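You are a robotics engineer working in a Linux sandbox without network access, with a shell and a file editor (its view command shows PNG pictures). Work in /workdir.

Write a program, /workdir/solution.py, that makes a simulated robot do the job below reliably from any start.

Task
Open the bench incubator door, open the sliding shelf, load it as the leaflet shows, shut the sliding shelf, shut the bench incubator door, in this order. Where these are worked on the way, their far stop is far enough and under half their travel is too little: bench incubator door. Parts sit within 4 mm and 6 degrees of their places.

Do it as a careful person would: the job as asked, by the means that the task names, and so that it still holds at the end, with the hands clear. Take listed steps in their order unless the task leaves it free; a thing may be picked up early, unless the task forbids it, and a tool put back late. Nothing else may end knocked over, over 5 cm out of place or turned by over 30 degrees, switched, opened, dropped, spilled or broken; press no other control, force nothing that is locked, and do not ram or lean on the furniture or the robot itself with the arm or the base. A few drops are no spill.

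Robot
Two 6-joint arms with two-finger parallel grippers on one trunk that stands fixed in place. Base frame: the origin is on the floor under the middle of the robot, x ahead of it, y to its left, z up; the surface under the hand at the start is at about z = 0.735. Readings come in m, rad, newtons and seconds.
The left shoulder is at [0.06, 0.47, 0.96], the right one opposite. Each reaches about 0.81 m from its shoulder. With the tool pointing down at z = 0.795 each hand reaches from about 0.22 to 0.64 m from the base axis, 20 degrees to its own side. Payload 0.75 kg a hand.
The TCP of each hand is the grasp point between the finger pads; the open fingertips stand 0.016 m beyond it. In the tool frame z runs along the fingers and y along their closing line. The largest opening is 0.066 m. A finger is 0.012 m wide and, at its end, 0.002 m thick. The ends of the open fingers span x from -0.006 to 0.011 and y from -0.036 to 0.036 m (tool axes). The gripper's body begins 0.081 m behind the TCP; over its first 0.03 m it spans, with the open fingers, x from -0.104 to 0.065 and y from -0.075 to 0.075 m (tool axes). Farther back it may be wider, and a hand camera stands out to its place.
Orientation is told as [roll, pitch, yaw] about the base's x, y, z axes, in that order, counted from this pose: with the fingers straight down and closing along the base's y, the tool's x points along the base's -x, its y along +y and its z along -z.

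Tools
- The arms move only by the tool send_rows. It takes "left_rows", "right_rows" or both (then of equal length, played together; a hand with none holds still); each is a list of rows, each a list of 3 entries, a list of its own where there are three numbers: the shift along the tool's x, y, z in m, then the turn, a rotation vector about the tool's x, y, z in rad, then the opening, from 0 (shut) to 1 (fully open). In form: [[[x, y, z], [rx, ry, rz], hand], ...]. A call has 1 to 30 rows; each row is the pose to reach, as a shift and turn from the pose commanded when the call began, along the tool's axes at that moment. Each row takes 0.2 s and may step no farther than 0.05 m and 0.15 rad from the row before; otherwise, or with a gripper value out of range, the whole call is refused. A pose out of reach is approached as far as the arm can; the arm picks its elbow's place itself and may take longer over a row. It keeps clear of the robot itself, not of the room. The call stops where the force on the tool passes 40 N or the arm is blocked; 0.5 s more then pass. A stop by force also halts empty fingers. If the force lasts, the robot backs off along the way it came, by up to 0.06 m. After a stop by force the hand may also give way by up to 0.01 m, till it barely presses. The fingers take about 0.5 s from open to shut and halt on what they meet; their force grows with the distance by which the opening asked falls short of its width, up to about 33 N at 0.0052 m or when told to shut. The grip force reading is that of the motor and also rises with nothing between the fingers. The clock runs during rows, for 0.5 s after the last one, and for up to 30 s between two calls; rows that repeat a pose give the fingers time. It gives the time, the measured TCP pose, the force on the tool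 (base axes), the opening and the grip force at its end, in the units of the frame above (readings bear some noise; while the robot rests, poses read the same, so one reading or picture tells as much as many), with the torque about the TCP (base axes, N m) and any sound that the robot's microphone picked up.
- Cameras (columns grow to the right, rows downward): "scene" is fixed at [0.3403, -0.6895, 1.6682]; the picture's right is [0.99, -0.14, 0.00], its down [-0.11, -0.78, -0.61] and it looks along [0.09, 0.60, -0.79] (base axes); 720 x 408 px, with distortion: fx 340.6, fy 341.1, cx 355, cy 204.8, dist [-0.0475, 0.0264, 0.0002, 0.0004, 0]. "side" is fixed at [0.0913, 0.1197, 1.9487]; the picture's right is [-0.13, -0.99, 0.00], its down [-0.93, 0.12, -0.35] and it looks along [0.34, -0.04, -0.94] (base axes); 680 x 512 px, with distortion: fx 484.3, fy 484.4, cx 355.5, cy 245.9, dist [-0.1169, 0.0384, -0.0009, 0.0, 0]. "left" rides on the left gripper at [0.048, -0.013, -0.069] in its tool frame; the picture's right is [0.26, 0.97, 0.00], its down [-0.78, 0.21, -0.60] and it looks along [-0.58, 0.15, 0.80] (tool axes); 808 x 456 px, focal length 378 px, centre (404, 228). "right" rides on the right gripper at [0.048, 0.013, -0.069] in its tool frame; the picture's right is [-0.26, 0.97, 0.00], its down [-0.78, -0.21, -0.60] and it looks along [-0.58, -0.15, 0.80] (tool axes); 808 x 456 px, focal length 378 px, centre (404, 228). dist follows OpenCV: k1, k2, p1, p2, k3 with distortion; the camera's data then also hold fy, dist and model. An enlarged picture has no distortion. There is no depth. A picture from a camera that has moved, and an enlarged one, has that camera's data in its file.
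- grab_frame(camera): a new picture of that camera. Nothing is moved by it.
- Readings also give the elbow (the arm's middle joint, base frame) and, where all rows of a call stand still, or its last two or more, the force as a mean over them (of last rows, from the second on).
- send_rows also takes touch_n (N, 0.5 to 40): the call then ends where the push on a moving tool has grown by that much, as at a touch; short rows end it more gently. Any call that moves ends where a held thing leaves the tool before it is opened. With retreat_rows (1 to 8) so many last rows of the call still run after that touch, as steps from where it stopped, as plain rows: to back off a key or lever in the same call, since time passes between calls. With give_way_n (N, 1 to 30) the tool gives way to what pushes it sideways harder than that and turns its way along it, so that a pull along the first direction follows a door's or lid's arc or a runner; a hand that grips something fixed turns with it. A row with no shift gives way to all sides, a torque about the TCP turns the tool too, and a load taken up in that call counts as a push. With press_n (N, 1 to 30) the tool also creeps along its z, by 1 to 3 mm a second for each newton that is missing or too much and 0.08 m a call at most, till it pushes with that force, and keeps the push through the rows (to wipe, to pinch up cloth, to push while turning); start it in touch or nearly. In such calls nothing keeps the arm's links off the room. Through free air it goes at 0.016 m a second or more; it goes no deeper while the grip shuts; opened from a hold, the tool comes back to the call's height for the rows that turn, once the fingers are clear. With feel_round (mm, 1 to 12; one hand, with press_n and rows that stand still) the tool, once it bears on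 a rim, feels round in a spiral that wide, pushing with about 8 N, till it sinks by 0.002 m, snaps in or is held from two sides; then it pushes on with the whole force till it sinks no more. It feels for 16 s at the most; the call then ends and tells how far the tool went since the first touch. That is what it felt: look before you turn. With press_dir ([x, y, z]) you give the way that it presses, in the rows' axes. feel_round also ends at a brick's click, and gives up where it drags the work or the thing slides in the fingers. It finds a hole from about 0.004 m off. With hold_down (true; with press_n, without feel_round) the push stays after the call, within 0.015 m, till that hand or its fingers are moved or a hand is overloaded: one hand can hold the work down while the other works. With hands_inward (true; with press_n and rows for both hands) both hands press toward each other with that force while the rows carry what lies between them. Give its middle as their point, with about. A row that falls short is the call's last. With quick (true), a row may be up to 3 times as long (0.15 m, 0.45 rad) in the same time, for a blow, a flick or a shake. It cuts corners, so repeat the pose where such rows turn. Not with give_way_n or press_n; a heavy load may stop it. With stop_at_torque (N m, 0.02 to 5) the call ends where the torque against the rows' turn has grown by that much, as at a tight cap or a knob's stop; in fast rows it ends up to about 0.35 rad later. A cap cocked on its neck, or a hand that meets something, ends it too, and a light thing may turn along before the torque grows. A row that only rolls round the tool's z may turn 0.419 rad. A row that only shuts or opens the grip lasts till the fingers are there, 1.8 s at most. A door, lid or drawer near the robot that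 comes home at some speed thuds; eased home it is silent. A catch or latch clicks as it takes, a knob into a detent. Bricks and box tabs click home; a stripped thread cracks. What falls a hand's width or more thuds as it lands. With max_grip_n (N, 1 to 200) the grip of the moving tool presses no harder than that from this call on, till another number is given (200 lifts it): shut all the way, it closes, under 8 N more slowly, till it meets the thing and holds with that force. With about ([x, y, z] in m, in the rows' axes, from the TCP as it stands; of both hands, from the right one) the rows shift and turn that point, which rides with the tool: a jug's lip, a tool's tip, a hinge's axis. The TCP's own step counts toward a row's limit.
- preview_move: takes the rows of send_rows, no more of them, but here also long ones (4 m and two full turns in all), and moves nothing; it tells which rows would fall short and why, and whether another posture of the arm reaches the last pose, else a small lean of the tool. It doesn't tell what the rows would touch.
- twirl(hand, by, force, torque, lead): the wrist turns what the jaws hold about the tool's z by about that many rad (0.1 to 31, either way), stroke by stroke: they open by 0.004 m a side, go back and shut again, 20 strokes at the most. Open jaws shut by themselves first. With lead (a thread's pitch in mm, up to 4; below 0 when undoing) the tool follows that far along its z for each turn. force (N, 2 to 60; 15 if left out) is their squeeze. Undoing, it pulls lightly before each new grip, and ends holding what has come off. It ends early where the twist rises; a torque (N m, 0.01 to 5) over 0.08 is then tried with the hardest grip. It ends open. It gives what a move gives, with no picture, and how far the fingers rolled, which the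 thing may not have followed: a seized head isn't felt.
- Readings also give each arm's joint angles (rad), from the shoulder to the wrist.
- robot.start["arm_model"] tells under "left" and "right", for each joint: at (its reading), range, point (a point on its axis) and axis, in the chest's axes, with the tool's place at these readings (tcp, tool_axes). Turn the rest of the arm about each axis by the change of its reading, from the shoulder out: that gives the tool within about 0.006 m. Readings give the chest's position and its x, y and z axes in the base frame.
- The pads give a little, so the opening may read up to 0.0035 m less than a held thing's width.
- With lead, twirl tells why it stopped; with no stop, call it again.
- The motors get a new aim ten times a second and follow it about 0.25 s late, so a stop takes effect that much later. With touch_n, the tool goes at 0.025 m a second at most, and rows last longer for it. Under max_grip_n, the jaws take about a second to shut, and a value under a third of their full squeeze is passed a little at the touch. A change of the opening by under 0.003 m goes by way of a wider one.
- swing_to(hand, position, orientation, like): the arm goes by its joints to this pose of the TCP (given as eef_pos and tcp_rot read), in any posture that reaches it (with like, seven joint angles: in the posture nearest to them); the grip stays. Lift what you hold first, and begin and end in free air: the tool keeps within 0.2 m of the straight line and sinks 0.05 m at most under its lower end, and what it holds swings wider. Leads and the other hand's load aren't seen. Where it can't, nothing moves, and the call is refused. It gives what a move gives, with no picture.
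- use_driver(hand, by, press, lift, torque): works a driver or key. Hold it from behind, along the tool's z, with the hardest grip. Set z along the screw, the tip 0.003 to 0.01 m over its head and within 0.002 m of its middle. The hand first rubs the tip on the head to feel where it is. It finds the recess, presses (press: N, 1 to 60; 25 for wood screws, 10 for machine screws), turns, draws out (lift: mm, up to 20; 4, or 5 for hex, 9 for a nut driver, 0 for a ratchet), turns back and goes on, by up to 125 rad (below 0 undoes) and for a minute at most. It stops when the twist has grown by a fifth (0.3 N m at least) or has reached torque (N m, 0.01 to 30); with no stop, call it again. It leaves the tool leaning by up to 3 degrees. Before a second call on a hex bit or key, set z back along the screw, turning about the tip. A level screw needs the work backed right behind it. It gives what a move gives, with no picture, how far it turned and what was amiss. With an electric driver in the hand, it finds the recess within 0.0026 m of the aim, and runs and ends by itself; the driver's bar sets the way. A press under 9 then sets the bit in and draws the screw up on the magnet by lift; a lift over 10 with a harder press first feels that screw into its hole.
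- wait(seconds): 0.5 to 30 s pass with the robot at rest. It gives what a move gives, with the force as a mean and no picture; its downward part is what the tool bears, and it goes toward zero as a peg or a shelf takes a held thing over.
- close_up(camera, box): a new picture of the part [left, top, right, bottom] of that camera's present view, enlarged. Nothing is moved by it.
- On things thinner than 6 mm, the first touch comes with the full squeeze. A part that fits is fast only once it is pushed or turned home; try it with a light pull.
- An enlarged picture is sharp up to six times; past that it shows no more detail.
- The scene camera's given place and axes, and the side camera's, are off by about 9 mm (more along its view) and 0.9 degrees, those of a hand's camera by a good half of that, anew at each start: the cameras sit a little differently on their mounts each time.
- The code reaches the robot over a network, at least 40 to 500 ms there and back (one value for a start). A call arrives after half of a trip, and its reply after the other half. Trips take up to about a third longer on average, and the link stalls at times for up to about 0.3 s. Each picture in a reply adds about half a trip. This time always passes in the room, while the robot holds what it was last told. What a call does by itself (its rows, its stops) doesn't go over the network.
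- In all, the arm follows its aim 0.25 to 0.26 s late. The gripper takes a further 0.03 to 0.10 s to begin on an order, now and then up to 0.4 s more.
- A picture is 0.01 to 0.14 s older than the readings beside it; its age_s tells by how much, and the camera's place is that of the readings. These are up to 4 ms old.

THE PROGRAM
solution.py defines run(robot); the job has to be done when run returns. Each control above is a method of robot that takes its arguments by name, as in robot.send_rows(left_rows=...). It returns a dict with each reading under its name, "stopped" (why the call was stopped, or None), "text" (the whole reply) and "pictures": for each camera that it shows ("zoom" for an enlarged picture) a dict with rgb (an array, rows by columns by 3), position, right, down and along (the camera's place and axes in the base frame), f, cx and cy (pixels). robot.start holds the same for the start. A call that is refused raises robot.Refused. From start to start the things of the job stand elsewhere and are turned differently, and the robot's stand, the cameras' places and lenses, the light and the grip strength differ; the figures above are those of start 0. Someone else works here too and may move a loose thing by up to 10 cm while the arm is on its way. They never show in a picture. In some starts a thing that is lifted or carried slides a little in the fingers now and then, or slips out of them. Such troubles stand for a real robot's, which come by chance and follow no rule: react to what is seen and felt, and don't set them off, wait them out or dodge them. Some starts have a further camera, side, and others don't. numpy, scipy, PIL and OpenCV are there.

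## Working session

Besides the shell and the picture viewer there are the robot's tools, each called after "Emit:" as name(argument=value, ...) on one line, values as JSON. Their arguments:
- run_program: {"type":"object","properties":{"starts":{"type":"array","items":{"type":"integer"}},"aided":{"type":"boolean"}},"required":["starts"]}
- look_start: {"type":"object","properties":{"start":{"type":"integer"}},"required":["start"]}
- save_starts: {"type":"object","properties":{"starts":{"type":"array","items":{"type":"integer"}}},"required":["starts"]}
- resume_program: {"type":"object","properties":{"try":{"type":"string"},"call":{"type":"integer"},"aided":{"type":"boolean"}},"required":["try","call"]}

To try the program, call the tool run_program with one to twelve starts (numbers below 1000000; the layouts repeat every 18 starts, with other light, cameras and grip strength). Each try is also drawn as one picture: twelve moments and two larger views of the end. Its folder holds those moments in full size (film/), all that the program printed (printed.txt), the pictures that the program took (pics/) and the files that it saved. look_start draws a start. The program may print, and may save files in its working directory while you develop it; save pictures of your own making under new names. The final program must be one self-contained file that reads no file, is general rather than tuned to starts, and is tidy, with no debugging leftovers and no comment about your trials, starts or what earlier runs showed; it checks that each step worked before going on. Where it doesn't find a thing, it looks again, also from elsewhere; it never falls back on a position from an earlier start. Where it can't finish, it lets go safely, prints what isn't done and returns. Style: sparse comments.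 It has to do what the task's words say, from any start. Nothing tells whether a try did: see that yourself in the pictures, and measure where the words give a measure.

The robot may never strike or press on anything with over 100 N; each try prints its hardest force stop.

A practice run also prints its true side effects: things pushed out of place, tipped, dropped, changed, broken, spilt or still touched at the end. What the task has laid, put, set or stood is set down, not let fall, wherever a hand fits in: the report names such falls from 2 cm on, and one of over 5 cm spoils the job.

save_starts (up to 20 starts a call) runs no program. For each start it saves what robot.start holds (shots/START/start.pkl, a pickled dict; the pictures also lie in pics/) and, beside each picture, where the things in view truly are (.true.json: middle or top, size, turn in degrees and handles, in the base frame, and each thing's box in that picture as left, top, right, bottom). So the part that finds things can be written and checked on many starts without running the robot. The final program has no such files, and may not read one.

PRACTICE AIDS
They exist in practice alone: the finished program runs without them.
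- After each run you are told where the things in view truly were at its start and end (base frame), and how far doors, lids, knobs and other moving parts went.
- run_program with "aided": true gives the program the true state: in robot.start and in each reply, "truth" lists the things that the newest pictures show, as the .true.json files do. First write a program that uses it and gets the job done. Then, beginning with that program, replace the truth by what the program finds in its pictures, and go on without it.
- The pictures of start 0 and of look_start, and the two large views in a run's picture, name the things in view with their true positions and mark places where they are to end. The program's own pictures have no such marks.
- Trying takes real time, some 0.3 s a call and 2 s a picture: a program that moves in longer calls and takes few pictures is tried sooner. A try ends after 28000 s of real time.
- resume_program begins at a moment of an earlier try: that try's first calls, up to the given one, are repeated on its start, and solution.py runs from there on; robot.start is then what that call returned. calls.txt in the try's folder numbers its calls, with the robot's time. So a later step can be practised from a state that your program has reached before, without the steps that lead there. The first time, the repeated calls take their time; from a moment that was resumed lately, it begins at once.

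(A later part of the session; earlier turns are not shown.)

```bash
cd /workdir && ls -la . src exp && wc -l src/*
```

```text
.:
total 88
drwxr-xr-x  9 agent agent  4096 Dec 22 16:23 .
drwxr-xr-x 22 root  root   4096 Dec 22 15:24 ..
drwxr-xr-x  2 agent agent  4096 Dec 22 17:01 exp
-rw-r--r--  1 agent agent   626 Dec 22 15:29 mont.py
drwxr-xr-x  2 agent agent  4096 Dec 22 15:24 pics
drwxr-xr-x 22 agent agent  4096 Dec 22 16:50 runs
drwxr-xr-x 20 agent agent  4096 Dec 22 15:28 shots
-rw-r--r--  1 agent agent 33891 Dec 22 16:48 solution.py
drwxr-xr-x  2 agent agent  4096 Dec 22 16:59 src
drwxr-xr-x  3 agent agent  4096 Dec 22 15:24 start0
-rw-r--r--  1 agent agent   309 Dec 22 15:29 tr.py
drwxr-xr-x  2 agent agent  4096 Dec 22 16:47 v

exp:
total 76984
drwxr-xr-x 2 agent agent     4096 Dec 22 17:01 .
drwxr-xr-x 9 agent agent     4096 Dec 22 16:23 ..
-rw-r--r-- 1 agent agent      722 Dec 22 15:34 an1.py
-rw-r--r-- 1 agent agent     2176 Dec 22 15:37 an2.py
-rw-r--r-- 1 agent agent     1170 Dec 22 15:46 an3.py
-rw-r--r-- 1 agent agent     2387 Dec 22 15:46 an4.py
-rw-r--r-- 1 agent agent     4381 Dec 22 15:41 base.py
-rw-r--r-- 1 agent agent     4508 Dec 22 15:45 cal.py
-rw-r--r-- 1 agent agent  1614413 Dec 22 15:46 cal13.pkl
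-rw-r--r-- 1 agent agent  1654925 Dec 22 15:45 cal2.pkl
-rw-r--r-- 1 agent agent  2483277 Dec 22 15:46 cal4.pkl
-rw-r--r-- 1 agent agent 11061029 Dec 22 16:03 deck.pkl
-rw-r--r-- 1 agent agent     3284 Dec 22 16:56 dv.py
-rw-r--r-- 1 agent agent     1563 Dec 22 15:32 e1.py
-rw-r--r-- 1 agent agent     2019 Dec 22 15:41 e2.py
-rw-r--r-- 1 agent agent     2534 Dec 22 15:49 e3.py
-rw-r--r-- 1 agent agent     1775 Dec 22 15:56 e4.py
-rw-r--r-- 1 agent agent     1287 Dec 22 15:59 e5.py
-rw-r--r-- 1 agent agent      556 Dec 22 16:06 e6.py
-rw-r--r-- 1 agent agent     1097 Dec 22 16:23 e7.py
-rw-r--r-- 1 agent agent     1072 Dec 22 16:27 e8.py
-rw-r--r-- 1 agent agent     1534 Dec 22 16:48 e9.py
-rw-r--r-- 1 agent agent 39795828 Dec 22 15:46 fing.pkl
-rw-r--r-- 1 agent agent     1015 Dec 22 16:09 gm.py
-rw-r--r-- 1 agent agent 17694717 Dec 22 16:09 grip.pkl
-rw-r--r-- 1 agent agent     2354 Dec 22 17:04 gs.py
-rw-r--r-- 1 agent agent      467 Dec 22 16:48 h2.py
-rw-r--r-- 1 agent agent     1296 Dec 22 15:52 head.py
-rw-r--r-- 1 agent agent     1074 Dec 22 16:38 m.py
-rw-r--r-- 1 agent agent      388 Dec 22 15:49 mkcal.py
-rw-r--r-- 1 agent agent      617 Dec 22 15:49 off13.pkl
-rw-r--r-- 1 agent agent      617 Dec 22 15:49 off2.pkl
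-rw-r--r-- 1 agent agent      617 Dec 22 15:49 off4.pkl
-rw-r--r-- 1 agent agent     1061 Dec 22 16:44 opt.py
-rw-r--r-- 1 agent agent      277 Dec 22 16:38 recal.py
-rw-r--r-- 1 agent agent     4929 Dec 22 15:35 sfm.py
-rw-r--r-- 1 agent agent  1549915 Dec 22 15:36 sfm0.pkl
-rw-r--r-- 1 agent agent  1419443 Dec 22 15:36 sfm10.pkl
-rw-r--r-- 1 agent agent  1395627 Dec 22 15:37 sfm6.pkl
-rw-r--r-- 1 agent agent      943 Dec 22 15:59 sv.py
-rw-r--r-- 1 agent agent     1560 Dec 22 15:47 view.py

src:
total 52
drwxr-xr-x 2 agent agent  4096 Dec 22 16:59 .
drwxr-xr-x 9 agent agent  4096 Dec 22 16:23 ..
-rw-r--r-- 1 agent agent 11101 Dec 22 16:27 a_arm.py
-rw-r--r-- 1 agent agent  3969 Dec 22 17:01 b_solid.py
-rw-r--r-- 1 agent agent  9406 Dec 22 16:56 c_vision.py
-rw-r--r-- 1 agent agent  6358 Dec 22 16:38 d_calib.py
-rw-r--r-- 1 agent agent  2271 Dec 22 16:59 e_scene.py
-rw-r--r-- 1 agent agent  1455 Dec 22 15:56 z_dev.py
  278 src/a_arm.py
   85 src/b_solid.py
  188 src/c_vision.py
  112 src/d_calib.py
   41 src/e_scene.py
   32 src/z_dev.py
  736 total
```

```bash
cd /workdir && cat src/a_arm.py src/b_solid.py
```

```text
"""Load a bench incubator as its leaflet shows, with two soft arms and their hand cameras."""
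import copy
import itertools

import cv2
import numpy as np
from scipy import ndimage, sparse
from scipy.spatial.transform import Rotation

DOWN = np.diag([-1.0, 1.0, -1.0])
SPAN = 0.066
TIP = 0.0164
PAD = 0.0033
WRIST = np.array([0, 0, 0, 1, 1, 1])


class GiveUp(Exception):
    """The job cannot go on."""


class Retry(Exception):
    """A step went wrong in a way that a fresh attempt can mend."""


# ---------------------------------------------------------------- geometry

def turn(vector):
    return cv2.Rodrigues(np.asarray(vector, float).reshape(3, 1))[0]


def rotvec(matrix):
    return Rotation.from_matrix(matrix).as_rotvec()


def about(axis, angles):
    angles = np.asarray(angles, float)
    i, j = (axis + 1) % 3, (axis + 2) % 3
    out = np.zeros(angles.shape + (3, 3))
    out[..., axis, axis] = 1
    out[..., i, i] = out[..., j, j] = np.cos(angles)
    out[..., j, i] = np.sin(angles)
    out[..., i, j] = -np.sin(angles)
    return out


def pose(rotation, place=(0, 0, 0)):
    out = np.zeros(np.shape(rotation)[:-2] + (4, 4))
    out[..., :3, :3], out[..., :3, 3], out[..., 3, 3] = rotation, place, 1
    return out


def flat(x=0.0, y=0.0, z=0.0, yaw=0.0):
    return pose(about(2, yaw), (x, y, z))


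def twist(six):
    return pose(turn(six[3:]), six[:3])


def inverse(frame):
    return np.linalg.inv(frame)


def carry(frame, points):
    return np.asarray(points, float) @ frame[:3, :3].T + frame[:3, 3]


def yaw_of(frame):
    return np.arctan2(frame[1, 0], frame[0, 0])


def wrap(angle, period=2 * np.pi):
    return (angle + period / 2) % period - period / 2


def norm(vectors):
    return np.linalg.norm(vectors, axis=-1)


def unit(vectors):
    return vectors / (norm(vectors)[..., None] + 1e-12)


def between(first, last, count):
    spin = rotvec(last[:3, :3] @ first[:3, :3].T)
    return np.array([pose(turn(spin * t) @ first[:3, :3], first[:3, 3] * (1 - t) + last[:3, 3] * t)
                     for t in np.linspace(0, 1, count)])


# ---------------------------------------------------------------- arms

class Link:
    """The robot together with its latest readings."""

    def __init__(self, robot):
        self.robot = robot
        self.readings = robot.start

    def call(self, name, **arguments):
        reply = getattr(self.robot, name)(**arguments)
        if "time_s" in reply:
            self.readings = reply
        return reply


class Arm:
    """One arm, steered in true joint angles: the readings plus the calibrated offsets."""

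    def __init__(self, link, name):
        self.link, self.name = link, name
        self.side = 1 if name == "left" else -1
        start = link.robot.start
        model = start["arm_model"][name]
        points = np.array(model["point"])
        upper = points[3] - points[1]
        self.shoulder = points[1] + start["chest position"]
        self.upper, self.fore = norm(upper), norm(points[5] - points[3])
        self.hand = norm(model["tcp"] - points[5])
        self.crook = np.arccos(upper[2] / self.upper) - model["at"][1]
        self.limits = np.array(model["range"])[[0, 1, 3, 4, 5, 6]] + [0.17, -0.17]
        self.offsets = np.zeros(6)
        self.mount = self.given_mount = inverse(self.read_pose()) @ given_camera(start["pictures"][name])
        self.ordered = None
        self.opening = SPAN
        self.heading = np.zeros(6)
        self.trim = np.zeros(6)
        self.aimed = self.q

    def frames(self, q):
        """Tool pose, a point on each joint's axis, and the axes."""
        q = np.asarray(q, float)
        waist = about(2, q[..., 0])
        fore = waist @ about(1, q[..., 1] + q[..., 2])
        rolled = fore @ about(2, q[..., 3])
        tool = rolled @ about(1, q[..., 4]) @ about(2, q[..., 5])
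        elbow = self.shoulder + self.upper * (waist @ about(1, q[..., 1] + self.crook))[..., 2]
        wrist = elbow + self.fore * fore[..., 2]
        shoulder = np.broadcast_to(self.shoulder, elbow.shape)
        points = np.stack([shoulder, shoulder, elbow, wrist, wrist, wrist], -2)
        axes = np.stack([waist[..., 2], waist[..., 1], waist[..., 1],
                         fore[..., 2], rolled[..., 1], tool[..., 2]], -2)
        return pose(tool, wrist + self.hand * tool[..., 2]), points, axes

    def forward(self, q):
        return self.frames(q)[0]

    def angles(self, tool):
        tool = np.asarray(tool)
        reach = tool[..., :3, 3] - self.hand * tool[..., :3, 2] - self.shoulder
        cosine = (norm(reach) ** 2 - self.upper ** 2 - self.fore ** 2) / (2 * self.upper * self.fore)
        bend = np.arccos(np.clip(cosine, -1, 1))
        waist = np.arctan2(reach[..., 1], reach[..., 0])
        lean = (np.arctan2(norm(reach[..., :2]), reach[..., 2])
                - np.arctan2(self.fore * np.sin(bend), self.upper + self.fore * np.cos(bend)))
        rest = np.swapaxes(about(2, waist) @ about(1, lean + bend), -1, -2) @ tool[..., :3, :3]
        return np.stack([waist, lean - self.crook, bend + self.crook,
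                         np.arctan2(rest[..., 1, 2], rest[..., 0, 2]),
                         np.arccos(np.clip(rest[..., 2, 2], -1, 1)),
                         np.arctan2(rest[..., 2, 1], -rest[..., 2, 0])], -1)

    def allows(self, q):
        inside = (q > self.limits[:, 0]) & (q < self.limits[:, 1])
        return inside.all(-1) & (q[..., 2] - self.crook > 0.33) & (q[..., 4] > 0.25)

    def read_pose(self):
        readings = self.link.readings
        rotation = Rotation.from_euler("xyz", readings[self.name + "_tcp_rot"]).as_matrix() @ DOWN
        return pose(rotation, readings[self.name + "_eef_pos"])

    @property
    def q(self):
        return self.angles(self.read_pose()) + self.offsets

    @property
    def tool(self):
        return self.forward(self.q)

    @property
    def gap(self):
        return self.link.readings[self.name + "_opening"]

    def order_for(self, q, heading):
        """The pose to command so that sag and friction leave the joints at q."""
        tool, points, axes = self.frames(q)
        weights = ((2, 7.8, (points[1] + points[2]) / 2), (3, 8.8, (points[2] + points[3]) / 2),
                   (5, 8.8, carry(tool, [-0.01, 0, -0.11])))
        torque = np.zeros(6)
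        for joints, weight, place in weights:
            torque[:joints] += (axes * np.cross(place - points, [0, 0, -weight])).sum(1)[:joints]
        sag = torque * [0, 0.003, 0.0022, 0.011, 0, 0]
        friction = np.abs(torque) * [0, 0.0016, 0, 0, 0, 0] + [0.0037, 0.008, 0.009, 0.0027, 0.004, 0.0035]
        return self.forward(q - self.offsets - sag + friction * heading + self.trim)

    def resync(self):
        """Make the commanded pose known again, where the arm stands."""
        self.heading, self.trim, self.aimed = np.zeros(6), np.zeros(6), self.q
        order = self.order_for(self.q, self.heading)
        angles = Rotation.from_matrix(order[:3, :3] @ DOWN).as_euler("xyz")
        self.link.call("swing_to", hand=self.name, position=order[:3, 3].tolist(), orientation=angles.tolist())
        self.ordered = order

    def play(self, path, **options):
        """Send one row for each set of joint angles."""
        if self.ordered is None:
            self.resync()
        orders, last = [self.ordered], self.aimed
        for q in path:
            self.heading = np.clip(self.heading + (q - last) / 0.0005, -1, 1)
            order, last = self.order_for(q, self.heading), q
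            step = inverse(orders[-1]) @ order
            count = int(max(norm(step[:3, 3]) / 0.048, norm(rotvec(step[:3, :3])) / 0.145))
            orders.extend(between(orders[-1], order, count + 2)[1:])
        self.aimed = last
        for first in range(1, len(orders), 30):
            self.send(orders[first:first + 30], **options)

    def send(self, orders, **options):
        steps = inverse(self.ordered) @ np.array(orders)
        rows = [[step[:3, 3].tolist(), rotvec(step[:3, :3]).tolist(), self.opening / SPAN] for step in steps]
        reply = self.link.call("send_rows", **{self.name + "_rows": rows}, **options)
        self.ordered = None if reply["stopped"] else orders[-1]
        if reply["stopped"]:
            raise Retry(f"the {self.name} arm was stopped: {reply['stopped']}")

    def follow(self, corners, pace=0.035, **options):
        """Go through joint angles, easing in and out; pace is the longest step of a row."""
        corners = np.vstack([self.aimed, corners])
        steps = np.diff(corners, axis=0)
        sizes = np.maximum(norm(steps * [0.5, 0.4, 0.3, 0.2, 0.2, 0]), 0.27 * np.abs(steps[:, 0] - steps[:, 5]))
        along = np.r_[0, np.cumsum(sizes + 1e-9)]
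        for count in itertools.count(2):
            row = np.arange(count)
            speeds = np.minimum(pace, np.minimum(0.008 * (row + 1) ** 1.3, 0.0012 * (count - row) ** 2))
            if speeds.sum() >= along[-1]:
                break
        marks = np.cumsum(speeds) / speeds.sum() * along[-1]
        self.play(np.stack([np.interp(marks, along, joint) for joint in corners.T], 1), **options)

    def line(self, goal, pace=0.02, **options):
        self.follow(self.angles(between(self.forward(self.aimed), goal, 9)[1:]), pace, **options)

    def aim(self, goal, point):
        """Trim the wrist so that the shoulder alone takes a point of the hand to its place at goal.

        The heavy joints stick and slip, so they rest; a fading shake frees the light ones of friction.
        Returns the joint angles at which the point arrives.
        """
        self.aimed, self.heading = self.q, np.zeros(6)
        for left in range(4, -1, -1):
            q = self.q
            for _ in range(2):
                tool, points, axes = self.frames(q)
                here = carry(tool, point)
                effect = np.c_[np.cross(axes, here - points), 0.05 * axes[:, 2]].T * [0, 1, 0, 1, 1, 1]
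                error = np.r_[carry(goal, point) - here, 0.05 * rotvec(goal[:3, :3] @ tool[:3, :3].T)[2]]
                q = q + np.linalg.solve(effect.T @ effect + 1e-5 * np.eye(6), effect.T @ error)
            change = np.clip((q - self.q) * WRIST, -0.05, 0.05)
            dbg('   aim', effect @ change * 1e3, (q - self.q) * 1e3)  # DEV
            if not left or norm(effect @ change) < 0.00045:
                return q
            self.trim += self.aimed - self.q
            self.aimed = self.q + change
            self.send([self.order_for(self.aimed + WRIST * shake / 1000, self.heading)
                       for shake in (13, -13, 10, -10, 7, -6, 4, 0)])

    def grip(self, opening, **options):
        if self.ordered is None:
            self.resync()
        self.opening = float(np.clip(opening, 0, SPAN))
        self.send([self.ordered], **options)

    def look(self):
        return Shot(self, self.link.call("grab_frame", camera=self.name)["pictures"][self.name])


def given_camera(picture):
    axes = np.stack([picture["right"], picture["down"], picture["along"]], 1)
    return pose(Rotation.from_matrix(axes).as_matrix(), picture["position"])


# ---------------------------------------------------------------- solids

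CORNERS = np.array(list(itertools.product((-1, 1), repeat=3)), float)[:, ::-1]


def block(x, y, z, frame=np.eye(4)):
    """The eight corners of a box, from its limits in mm."""
    limits = np.array([x, y, z]) / 1000
    return carry(frame, limits.mean(1) + CORNERS * np.ptp(limits, axis=1) / 2)[None]


def loft(*sections):
    """Solids between rectangles (z, x from, x to, y from, y to) in mm."""
    rings = [[(x, y, z) for y in (y0, y1) for x in (x0, x1)] for z, x0, x1, y0, y1 in sections]
    return np.array([a + b for a, b in zip(rings, rings[1:])]) / 1000


def join(*solids):
    return np.concatenate([np.zeros((0, 8, 3)), *solids])


FINGER = loft((16.4, -1.7, 8.5, 0, 2), (-52, -23, 30, 0, 25), (-75, -17, 24, 0, 25))
PALM = join(loft((-75, -20, 19, -75, 75), (-97.5, -27, 19, -75, 75)),
            loft((-97, -38, 14, -15, 15), (-133, -42, 18, -18, 18)),
            loft((-92, -106, -80, -21, 21), (-137, -106, -30, -21, 21)),
            loft((-68, 44, 62, -25, -3), (-91, 19, 65, -26, 0)))
WRIST_LINK = join(block((-15, 14), (-27, 27), (-12, 62)), block((-36, 12), (-17, 17), (10, 67)))
FOREARM = loft((15, -18, 18, -24, 24), (-70, -22, 22, -27, 27), (-330, -40, 40, -40, 40))


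def fingers(gap):
    one = FINGER + [0, gap / 2, 0]
    return join(one, one * [1, -1, 1])


def arm_solids(arm, q, gap, load=join()):
    """The solids of hand, load and forearm for each row of q."""
    tool, points, axes = arm.frames(q)
    groups = [(tool, join(fingers(gap), PALM * [1, arm.side, 1], load))]
    for along, solid in ((axes[:, 5], WRIST_LINK), (axes[:, 3], FOREARM)):
        groups.append((pose(np.stack([np.cross(axes[:, 4], along), axes[:, 4], along], -1), points[:, 5]), solid))
    return np.concatenate([solids @ np.swapaxes(frames[:, None, :3, :3], -1, -2) + frames[:, None, None, :3, 3]
                           for frames, solids in groups], 1)


def box_axes(boxes):
    edges = boxes[:, [1, 2, 4]] - boxes[:, :1]
    return boxes.mean(1), unit(edges), norm(edges) / 2


def clearance(solids, boxes, enough=0.02):
    """For each group of convex solids, its separation from the nearest box (below zero: overlap)."""
    result = np.full(len(solids), enough)
    low, high = solids.min(2), solids.max(2)
    close = np.ones(solids.shape[:2] + (len(boxes),), bool)
    for axis in range(3):
        close &= low[..., axis, None] < boxes[..., axis].max(1) + enough
        close &= high[..., axis, None] > boxes[..., axis].min(1) - enough
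    middles, axes, halves = box_axes(boxes)
    pairs = np.argwhere(close)
    for first in range(0, len(pairs), 3000):
        group, part, box = pairs[first:first + 3000].T
        local = (solids[group, part] - middles[box, None]) @ np.swapaxes(axes[box], 1, 2)
        square = (np.maximum(local.min(1), -local.max(1)) - halves[box]).max(1)
        near = square < enough
        local, half = local[near], halves[box[near]]
        edges = local[:, [1, 2, 4, 5, 6, 7]] - local[:, [0, 0, 0, 1, 2, 3]]
        faces = np.cross(edges[:, [0, 0, 0, 1, 1]], edges[:, [1, 2, 5, 2, 5]])
        ways = unit(np.concatenate([faces, np.cross(edges[:, :, None], np.eye(3)).reshape(-1, 18, 3) + 1e-8], 1))
        spans = local @ np.swapaxes(ways, 1, 2)
        apart = np.maximum(spans.min(1), -spans.max(1)) - (np.abs(ways) @ half[:, :, None])[..., 0]
        np.minimum.at(result, group[near], np.maximum(square[near], apart.max(1, initial=-1)))
    return result


def hidden(eye, points, boxes):
    """Which points have a box between them and the eye."""
    middles, axes, halves = box_axes(boxes)
    start = np.einsum("bij,bj->bi", axes, eye - middles)[:, None]
    rays = (points - eye) @ np.swapaxes(axes, 1, 2) + 1e-12
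    reach = np.abs((halves[:, None] - 0.0003) / rays)
    enter, leave = (-start / rays - reach).max(2), (-start / rays + reach).min(2)
    return ((enter < leave) & (enter > 0) & (enter < 1)).any(0)
```

```bash
cd /workdir && cat src/c_vision.py src/e_scene.py src/z_dev.py
```

```text
# ---------------------------------------------------------------- pictures

class Shot:
    """A picture of a hand camera with the place it was taken from."""

    def __init__(self, arm, picture):
        self.arm, self.rgb, self.gap = arm, picture["rgb"], arm.gap
        self.focal, self.centre = picture["f"], np.array([picture["cx"], picture["cy"]]) - 0.5
        self.given = given_camera(picture)
        self.given_mount = inverse(arm.read_pose()) @ self.given
        self.locate()

    def locate(self):
        self.read = self.arm.angles(self.given @ inverse(self.arm.given_mount))
        self.tool = self.arm.forward(self.read + self.arm.offsets)
        self.camera = self.tool @ self.arm.mount
        self.eye = self.camera[:3, 3]
        self.free = np.zeros(self.rgb.shape[:2], np.uint8)
        self.free[3:-3, 3:-3] = 1
        for finger in fingers(self.gap)[::2]:
            hull = cv2.convexHull(self.project(carry(self.tool, finger)).astype(np.int32))
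            cv2.fillConvexPoly(self.free, hull, 0)
            cv2.polylines(self.free, [hull], True, 0, 9)

    def project(self, points):
        local = (points - self.eye) @ self.camera[:3, :3]
        return local[..., :2] / np.maximum(local[..., 2:], 0.002) * self.focal + self.centre

    def rays(self, pixels):
        return unit(np.c_[(pixels - self.centre) / self.focal, np.ones(len(pixels))])

    def on_level(self, pixels, height):
        rays = self.rays(pixels) @ self.camera[:3, :3].T
        return self.eye + rays * (height - self.eye[2]) / np.minimum(rays[:, 2:], -0.01)

    def shows(self, points, blockers=join()):
        pixels = np.clip(self.project(points), 0, np.array(self.free.shape[::-1]) - 1).astype(int)
        seen = self.free[pixels[:, 1], pixels[:, 0]] > 0
        seen[seen] = ~hidden(self.eye, points[seen], blockers)
        return seen

    def colours(self, pixels):
        pixels = pixels.astype(np.float32)
        return cv2.remap(self.rgb, pixels[..., 0], pixels[..., 1], cv2.INTER_LINEAR,
                         borderMode=cv2.BORDER_REPLICATE).astype(np.float32)


def edge(first, last, one, other, rim=True, radius=0.0, step=3.0):
    """Samples along an edge (mm): point, tangent, both faces' normals, (silhouette only, rounding), tint."""
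    first, last = np.array(first, float), np.array(last, float)
    count = max(1, round(norm(last - first) / step))
    points = first + (last - first) * (np.arange(count)[:, None] + 0.5) / count
    return np.array([[point / 1000, unit(last - first), one, other, (rim, radius / 1000, 0), (0, 0, 0)]
                     for point in points])


def tinted(tint, *edges):
    """Edges whose inside differs from their outside in this direction of colour."""
    edges = np.concatenate(edges)
    edges[:, 5] = tint
    return edges


def prism(corners, low, high, radius=0.0, step=3.0, lid=False):
    """Edges of an upright prism. Only its silhouette counts, and with lid its whole top outline."""
    corners = np.array(corners, float)
    sides = unit(np.roll(corners, -1, 0) - corners)
    normals = np.c_[sides[:, 1], -sides[:, 0], np.zeros(len(corners))]
    mitres = (normals + np.roll(normals, 1, 0))[:, :2]
    corners = corners - 2 * radius * mitres / norm(mitres)[:, None] ** 2
    low, high, parts = low + radius, high - radius, []
    for a, b, normal, before in zip(corners, np.roll(corners, -1, 0), normals, np.roll(normals, 1, 0)):
        parts.append(edge([*a, high], [*b, high], (0, 0, 1), normal, not lid, radius, step))
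        if high > low:
            parts.append(edge([*a, low], [*b, low], (0, 0, -1), normal, True, radius, step))
            parts.append(edge([*a, low], [*a, high], normal, before, True, radius, step))
    return np.concatenate(parts)


def outline(corners, height, step=3.0):
    return prism(corners, height, height, step=step, lid=True)


def rectangle(length, width, x=0.0, y=0.0):
    return np.array([(-1, -1), (1, -1), (1, 1), (-1, 1)]) * [length / 2, width / 2] + [x, y]


def circle(radius, x=0.0, y=0.0, count=36):
    angles = np.arange(count) * 2 * np.pi / count
    return np.c_[np.cos(angles), np.sin(angles)] * radius / np.cos(np.pi / count) + [x, y]


def moved(frame, edges):
    out = edges.copy()
    out[:, :4] = edges[:, :4] @ frame[:3, :3].T
    out[:, 0] += frame[:3, 3]
    return out


def trace(edges, shots, basis, reach, blockers):
    """Contrast across each visible edge sample, and how the sample moves as the basis frame is twisted."""
    steps = np.arange(-reach - 1, reach + 2)
    profiles, effects = [np.zeros((0, 2 * reach + 1))], [np.zeros((0, 6))]
    for shot in shots:
        facing = (edges[:, 2:4] * (shot.eye - edges[:, :1])).sum(2) > 0
        seen = edges[np.where(edges[:, 4, 0] > 0, facing[:, 0] != facing[:, 1], facing.any(1))]
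        seen = seen[shot.shows(seen[:, 0], blockers)]
        sight = unit(seen[:, 0] - shot.eye)
        across = np.cross(seen[:, 1], sight)
        seen, across = seen[norm(across) > 0.3], unit(across[norm(across) > 0.3])
        if not len(seen):
            continue
        across *= np.where((across * (seen[:, 2] + seen[:, 3])).sum(1, keepdims=True) < 0, -1, 1)
        points = seen[:, 0] + across * seen[:, 4, 1:2]
        pixels = shot.project(points)
        along = unit(shot.project(points + 1e-4 * seen[:, 1]) - pixels)
        normal = along[:, ::-1] * [1, -1]
        scale = ((shot.project(points + 1e-4 * across) - pixels) * normal).sum(1, keepdims=True) / 1e-4
        line = pixels[:, None] + (normal * np.sign(scale))[:, None] * steps[:, None]
        strip = sum(shot.colours(line + along[:, None] * aside) for aside in (-2, -1, 0, 1, 2)) / 5
        change = strip[:, :-2] - strip[:, 2:]
        profiles.append(np.where(seen[:, 5:].any(2), (change * seen[:, 5:]).sum(2).clip(0), norm(change)))
        effects.append(np.abs(scale) * np.c_[across @ basis[:3, :3],
                                             np.cross(points - basis[:3, 3], across) @ basis[:3, :3]])
    return np.concatenate(profiles), np.concatenate(effects)


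def nearest_peaks(profiles, expected, width):
    """For each profile, the place of the clearest peak near the expected one, and its weight."""
    before, here, after = profiles[:, :-2], profiles[:, 1:-1], profiles[:, 2:]
    places = np.arange(here.shape[1]) - here.shape[1] // 2 + (after - before) / np.maximum(
        2 * (2 * here - before - after), 1e-6)
    weights = ((here >= before) & (here > after)) * here ** 2 / (here ** 2 + 12 ** 2)
    weights = weights / (1 + ((places - expected[:, None]) / width) ** 2) ** 2
    best = (np.arange(len(here)), weights.argmax(1))
    return np.where(weights[best] > 0, places[best], 0), weights[best]


class Fit:
    """The pose near a guess at which a model's edges match the pictures.

    spread gives how far off the guess may be (three shifts, three turns) in the axes of basis.
    """

    def __init__(self, edges, guess, shots, spread, blockers=join(), basis=None):
        self.frame, self.basis = guess, guess if basis is None else basis
        self.spread, self.change = np.array(spread, float) + 1e-7, np.zeros(6)
        profiles, effects = trace(moved(guess, edges), shots, self.basis, 36, blockers)
        self.count, self.support = len(effects), 0.0
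        if self.count < 12:
            return
        self.shift(self.search(profiles, effects))
        for widths in ((2.5, 2, 1.5), (1.5, 1.2, 1.2)):
            profiles, effects = trace(moved(self.frame, edges), shots, self.basis, 5, blockers)
            step, prior = np.zeros(6), np.diag(9 / self.spread ** 2)
            for width in widths:
                places, weights = nearest_peaks(profiles, effects @ step, width)
                self.firmness = effects.T * weights @ effects
                self.pull = effects.T * weights @ places
                step = np.linalg.solve(self.firmness + prior, self.pull - prior @ self.change)
            self.pull -= self.firmness @ step
            self.shift(step)
        self.count, self.support = len(weights), weights.sum() / (len(weights) + 5)

    def shift(self, step):
        after = self.basis @ twist(step)
        self.frame, self.basis = after @ inverse(self.basis) @ self.frame, after
        self.change += step

    def search(self, profiles, effects):
        random = np.random.default_rng(0)
        some = random.permutation(len(effects))[:350]
        profiles, effects = profiles[some], effects[some].astype(np.float32)
        crests = (profiles >= ndimage.maximum_filter1d(profiles, 3)) * profiles / (profiles + 30) * (profiles > 8)
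        places = np.arange(crests.shape[1])
        best = np.zeros((1, 6))
        for size, width, count in ((1, 2.5, 3000), (0.25, 1.6, 1500), (0.08, 1.0, 800)):
            smooth = np.max([np.roll(crests, k, 1) * np.exp(-(k / width) ** 2 / 2) for k in range(-6, 7)], 0)
            smooth[:, [0, -1]] = 0.15
            trials = best[np.arange(count) % len(best)] + random.uniform(-size, size, (count, 6)) * self.spread
            trials = np.vstack([best, trials]).astype(np.float32)
            index = np.clip(trials @ effects.T + (len(places) / 2), 0, places[-1]).astype(np.int32)
            scores = smooth[np.arange(len(effects)), index].mean(1)
            scores *= 1 - 0.03 * ((trials / self.spread) ** 2).mean(1)
            best = trials[np.argsort(-scores)[:12]]
        return best[0].astype(float)


# ---------------------------------------------------------------- what is on the bench

TABLE = 0.735
TRAY_HEIGHT = 0.024
LIGHT, PINK, ORANGE, YELLOW = np.array([(0.6, 0.6, 0.6), (1.4, -1, -0.4), (1, 0, -1), (0.5, 0.5, -1)])
BLUE = -ORANGE


class Nest:
    """Four corner guides on the shelf, in mm."""

    def __init__(self, x, y, length, width, arm, height, tint):
        self.frame, self.height = flat(x / 1000, y / 1000), height / 1000
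        shape = np.array([(0, 0), (0, -arm), (2.3, -arm), (2.3, 2.3), (-arm, 2.3), (-arm, 0)]) + [length / 2, width / 2]
        corners = [(shape * [i, j] + [x, y], i * j) for i in (1, -1) for j in (1, -1)]
        self.edges = tinted(tint, *[prism(corner[::way], 0, height) for corner, way in corners])
        self.solid = join(*[block(*corner[[k, 3]].T, (0, height)) for corner, _ in corners for k in (1, 5)])


NESTS = {"pan": Nest(64.2, -52.6, 53, 133, 16, 7.5, -LIGHT), "logger": Nest(74.5, 89, 33, 53, 10, 7, -LIGHT),
         "carrier": Nest(-17.7, 89, 131, 89, 16, 6, -LIGHT), "orange": Nest(-20, -12.7, 75.3, 53.3, 10, 60.5, ORANGE),
         "blue": Nest(-20, -99, 75.3, 53.3, 10, 60.5, BLUE)}
WELLS = [(42, 22.25), (42, -22.25), (-42, -22.25), (-42, 22.25)]
WELL_FLOOR, WELL_DEPTH = 0.004, 0.005

SHELF = join(block((-90, 92), (-138, 138), (-4, 0)), *[nest.solid for nest in NESTS.values()])
SHELF_HANDLE = block((-115, -91), (27, 35), (0, 37))
SHELF_EDGES = np.concatenate([nest.edges for nest in NESTS.values()])

FRONT = pose(np.array([[0, 0, -1], [-1, 0, 0], [0, 1, 0]]))
CABINET = join(block((0, 245), (-164, 164), (204, 239)), block((0, 245), (-164, 164), (0, 79)),
               block((0, 245), (146, 164), (0, 239)), block((0, 245), (-164, -146), (0, 239)),
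               block((225, 245), (-164, 164), (0, 239)), block((-10, 4), (-177, -163), (65, 207)))
CABINET_EDGES = moved(FRONT, tinted(-LIGHT, outline(rectangle(52, 16.2, 65.1, 224.1), 0.4),
                                    outline(rectangle(52, 16.2, 123.4, 224.1), 0.4),
                                    outline(rectangle(322, 21.5, 0, 222), 0.4, 6)))
DOOR = block((-14, 1), (8.5, 335), (65, 206))
DOOR_HANDLE = block((-53, -14), (303, 317), (100, 192))
DOOR_EDGES = tinted(LIGHT, outline(rectangle(14.6, 326.2, -6.8, 171.6), 206.6, 4))


import pickle, time, traceback
_run = run
_DBG = []
def dbg(*a):
    with open('dbg.txt', 'a') as f, np.printoptions(precision=2, suppress=True, linewidth=200):
        print(f'[{len(_DBG)} p{sum(bool(e["reply"]["pictures"]) for e in _DBG) - 1}]', *a, file=f)
def _strip(r):
    r = dict(r); r['pictures'] = {c: {a: b for a, b in p.items() if a != 'rgb'} for c, p in r.get('pictures', {}).items()}
    return r
class _Spy:
    def __init__(s, robot):
        s._r = robot; s.start = robot.start; s.Refused = robot.Refused; s.last = _strip(robot.start)
    def __getattr__(s, name):
        def f(**k):
            try: r = getattr(s._r, name)(**k)
            except s.Refused as e:
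                _DBG.append(dict(name=name, args=k, reply={'pictures': {}}, read=s.last)); dbg('REFUSED', name, e); raise
            if 'time_s' in r: s.last = _strip(r)
            _DBG.append(dict(name=name, args=k, reply=_strip(r), read=s.last))
            odd = [l for l in r['text'].split('\n') if not l.startswith(('time_s', 'left_', 'right_', 'chest', 'left joints', 'right joints', 'taken', 'head pan', 'stops so far')) and 'times; it has' not in l]
            if odd: dbg('REPLY', odd)
            return r
        return f
def run(robot):
    try: _run(_Spy(robot))
    except Exception:
        dbg(traceback.format_exc()); print("CRASH")
    finally:
        dbg('cpu', time.process_time())
        pickle.dump((robot.start, _DBG), open('log.pkl', 'wb'))
```

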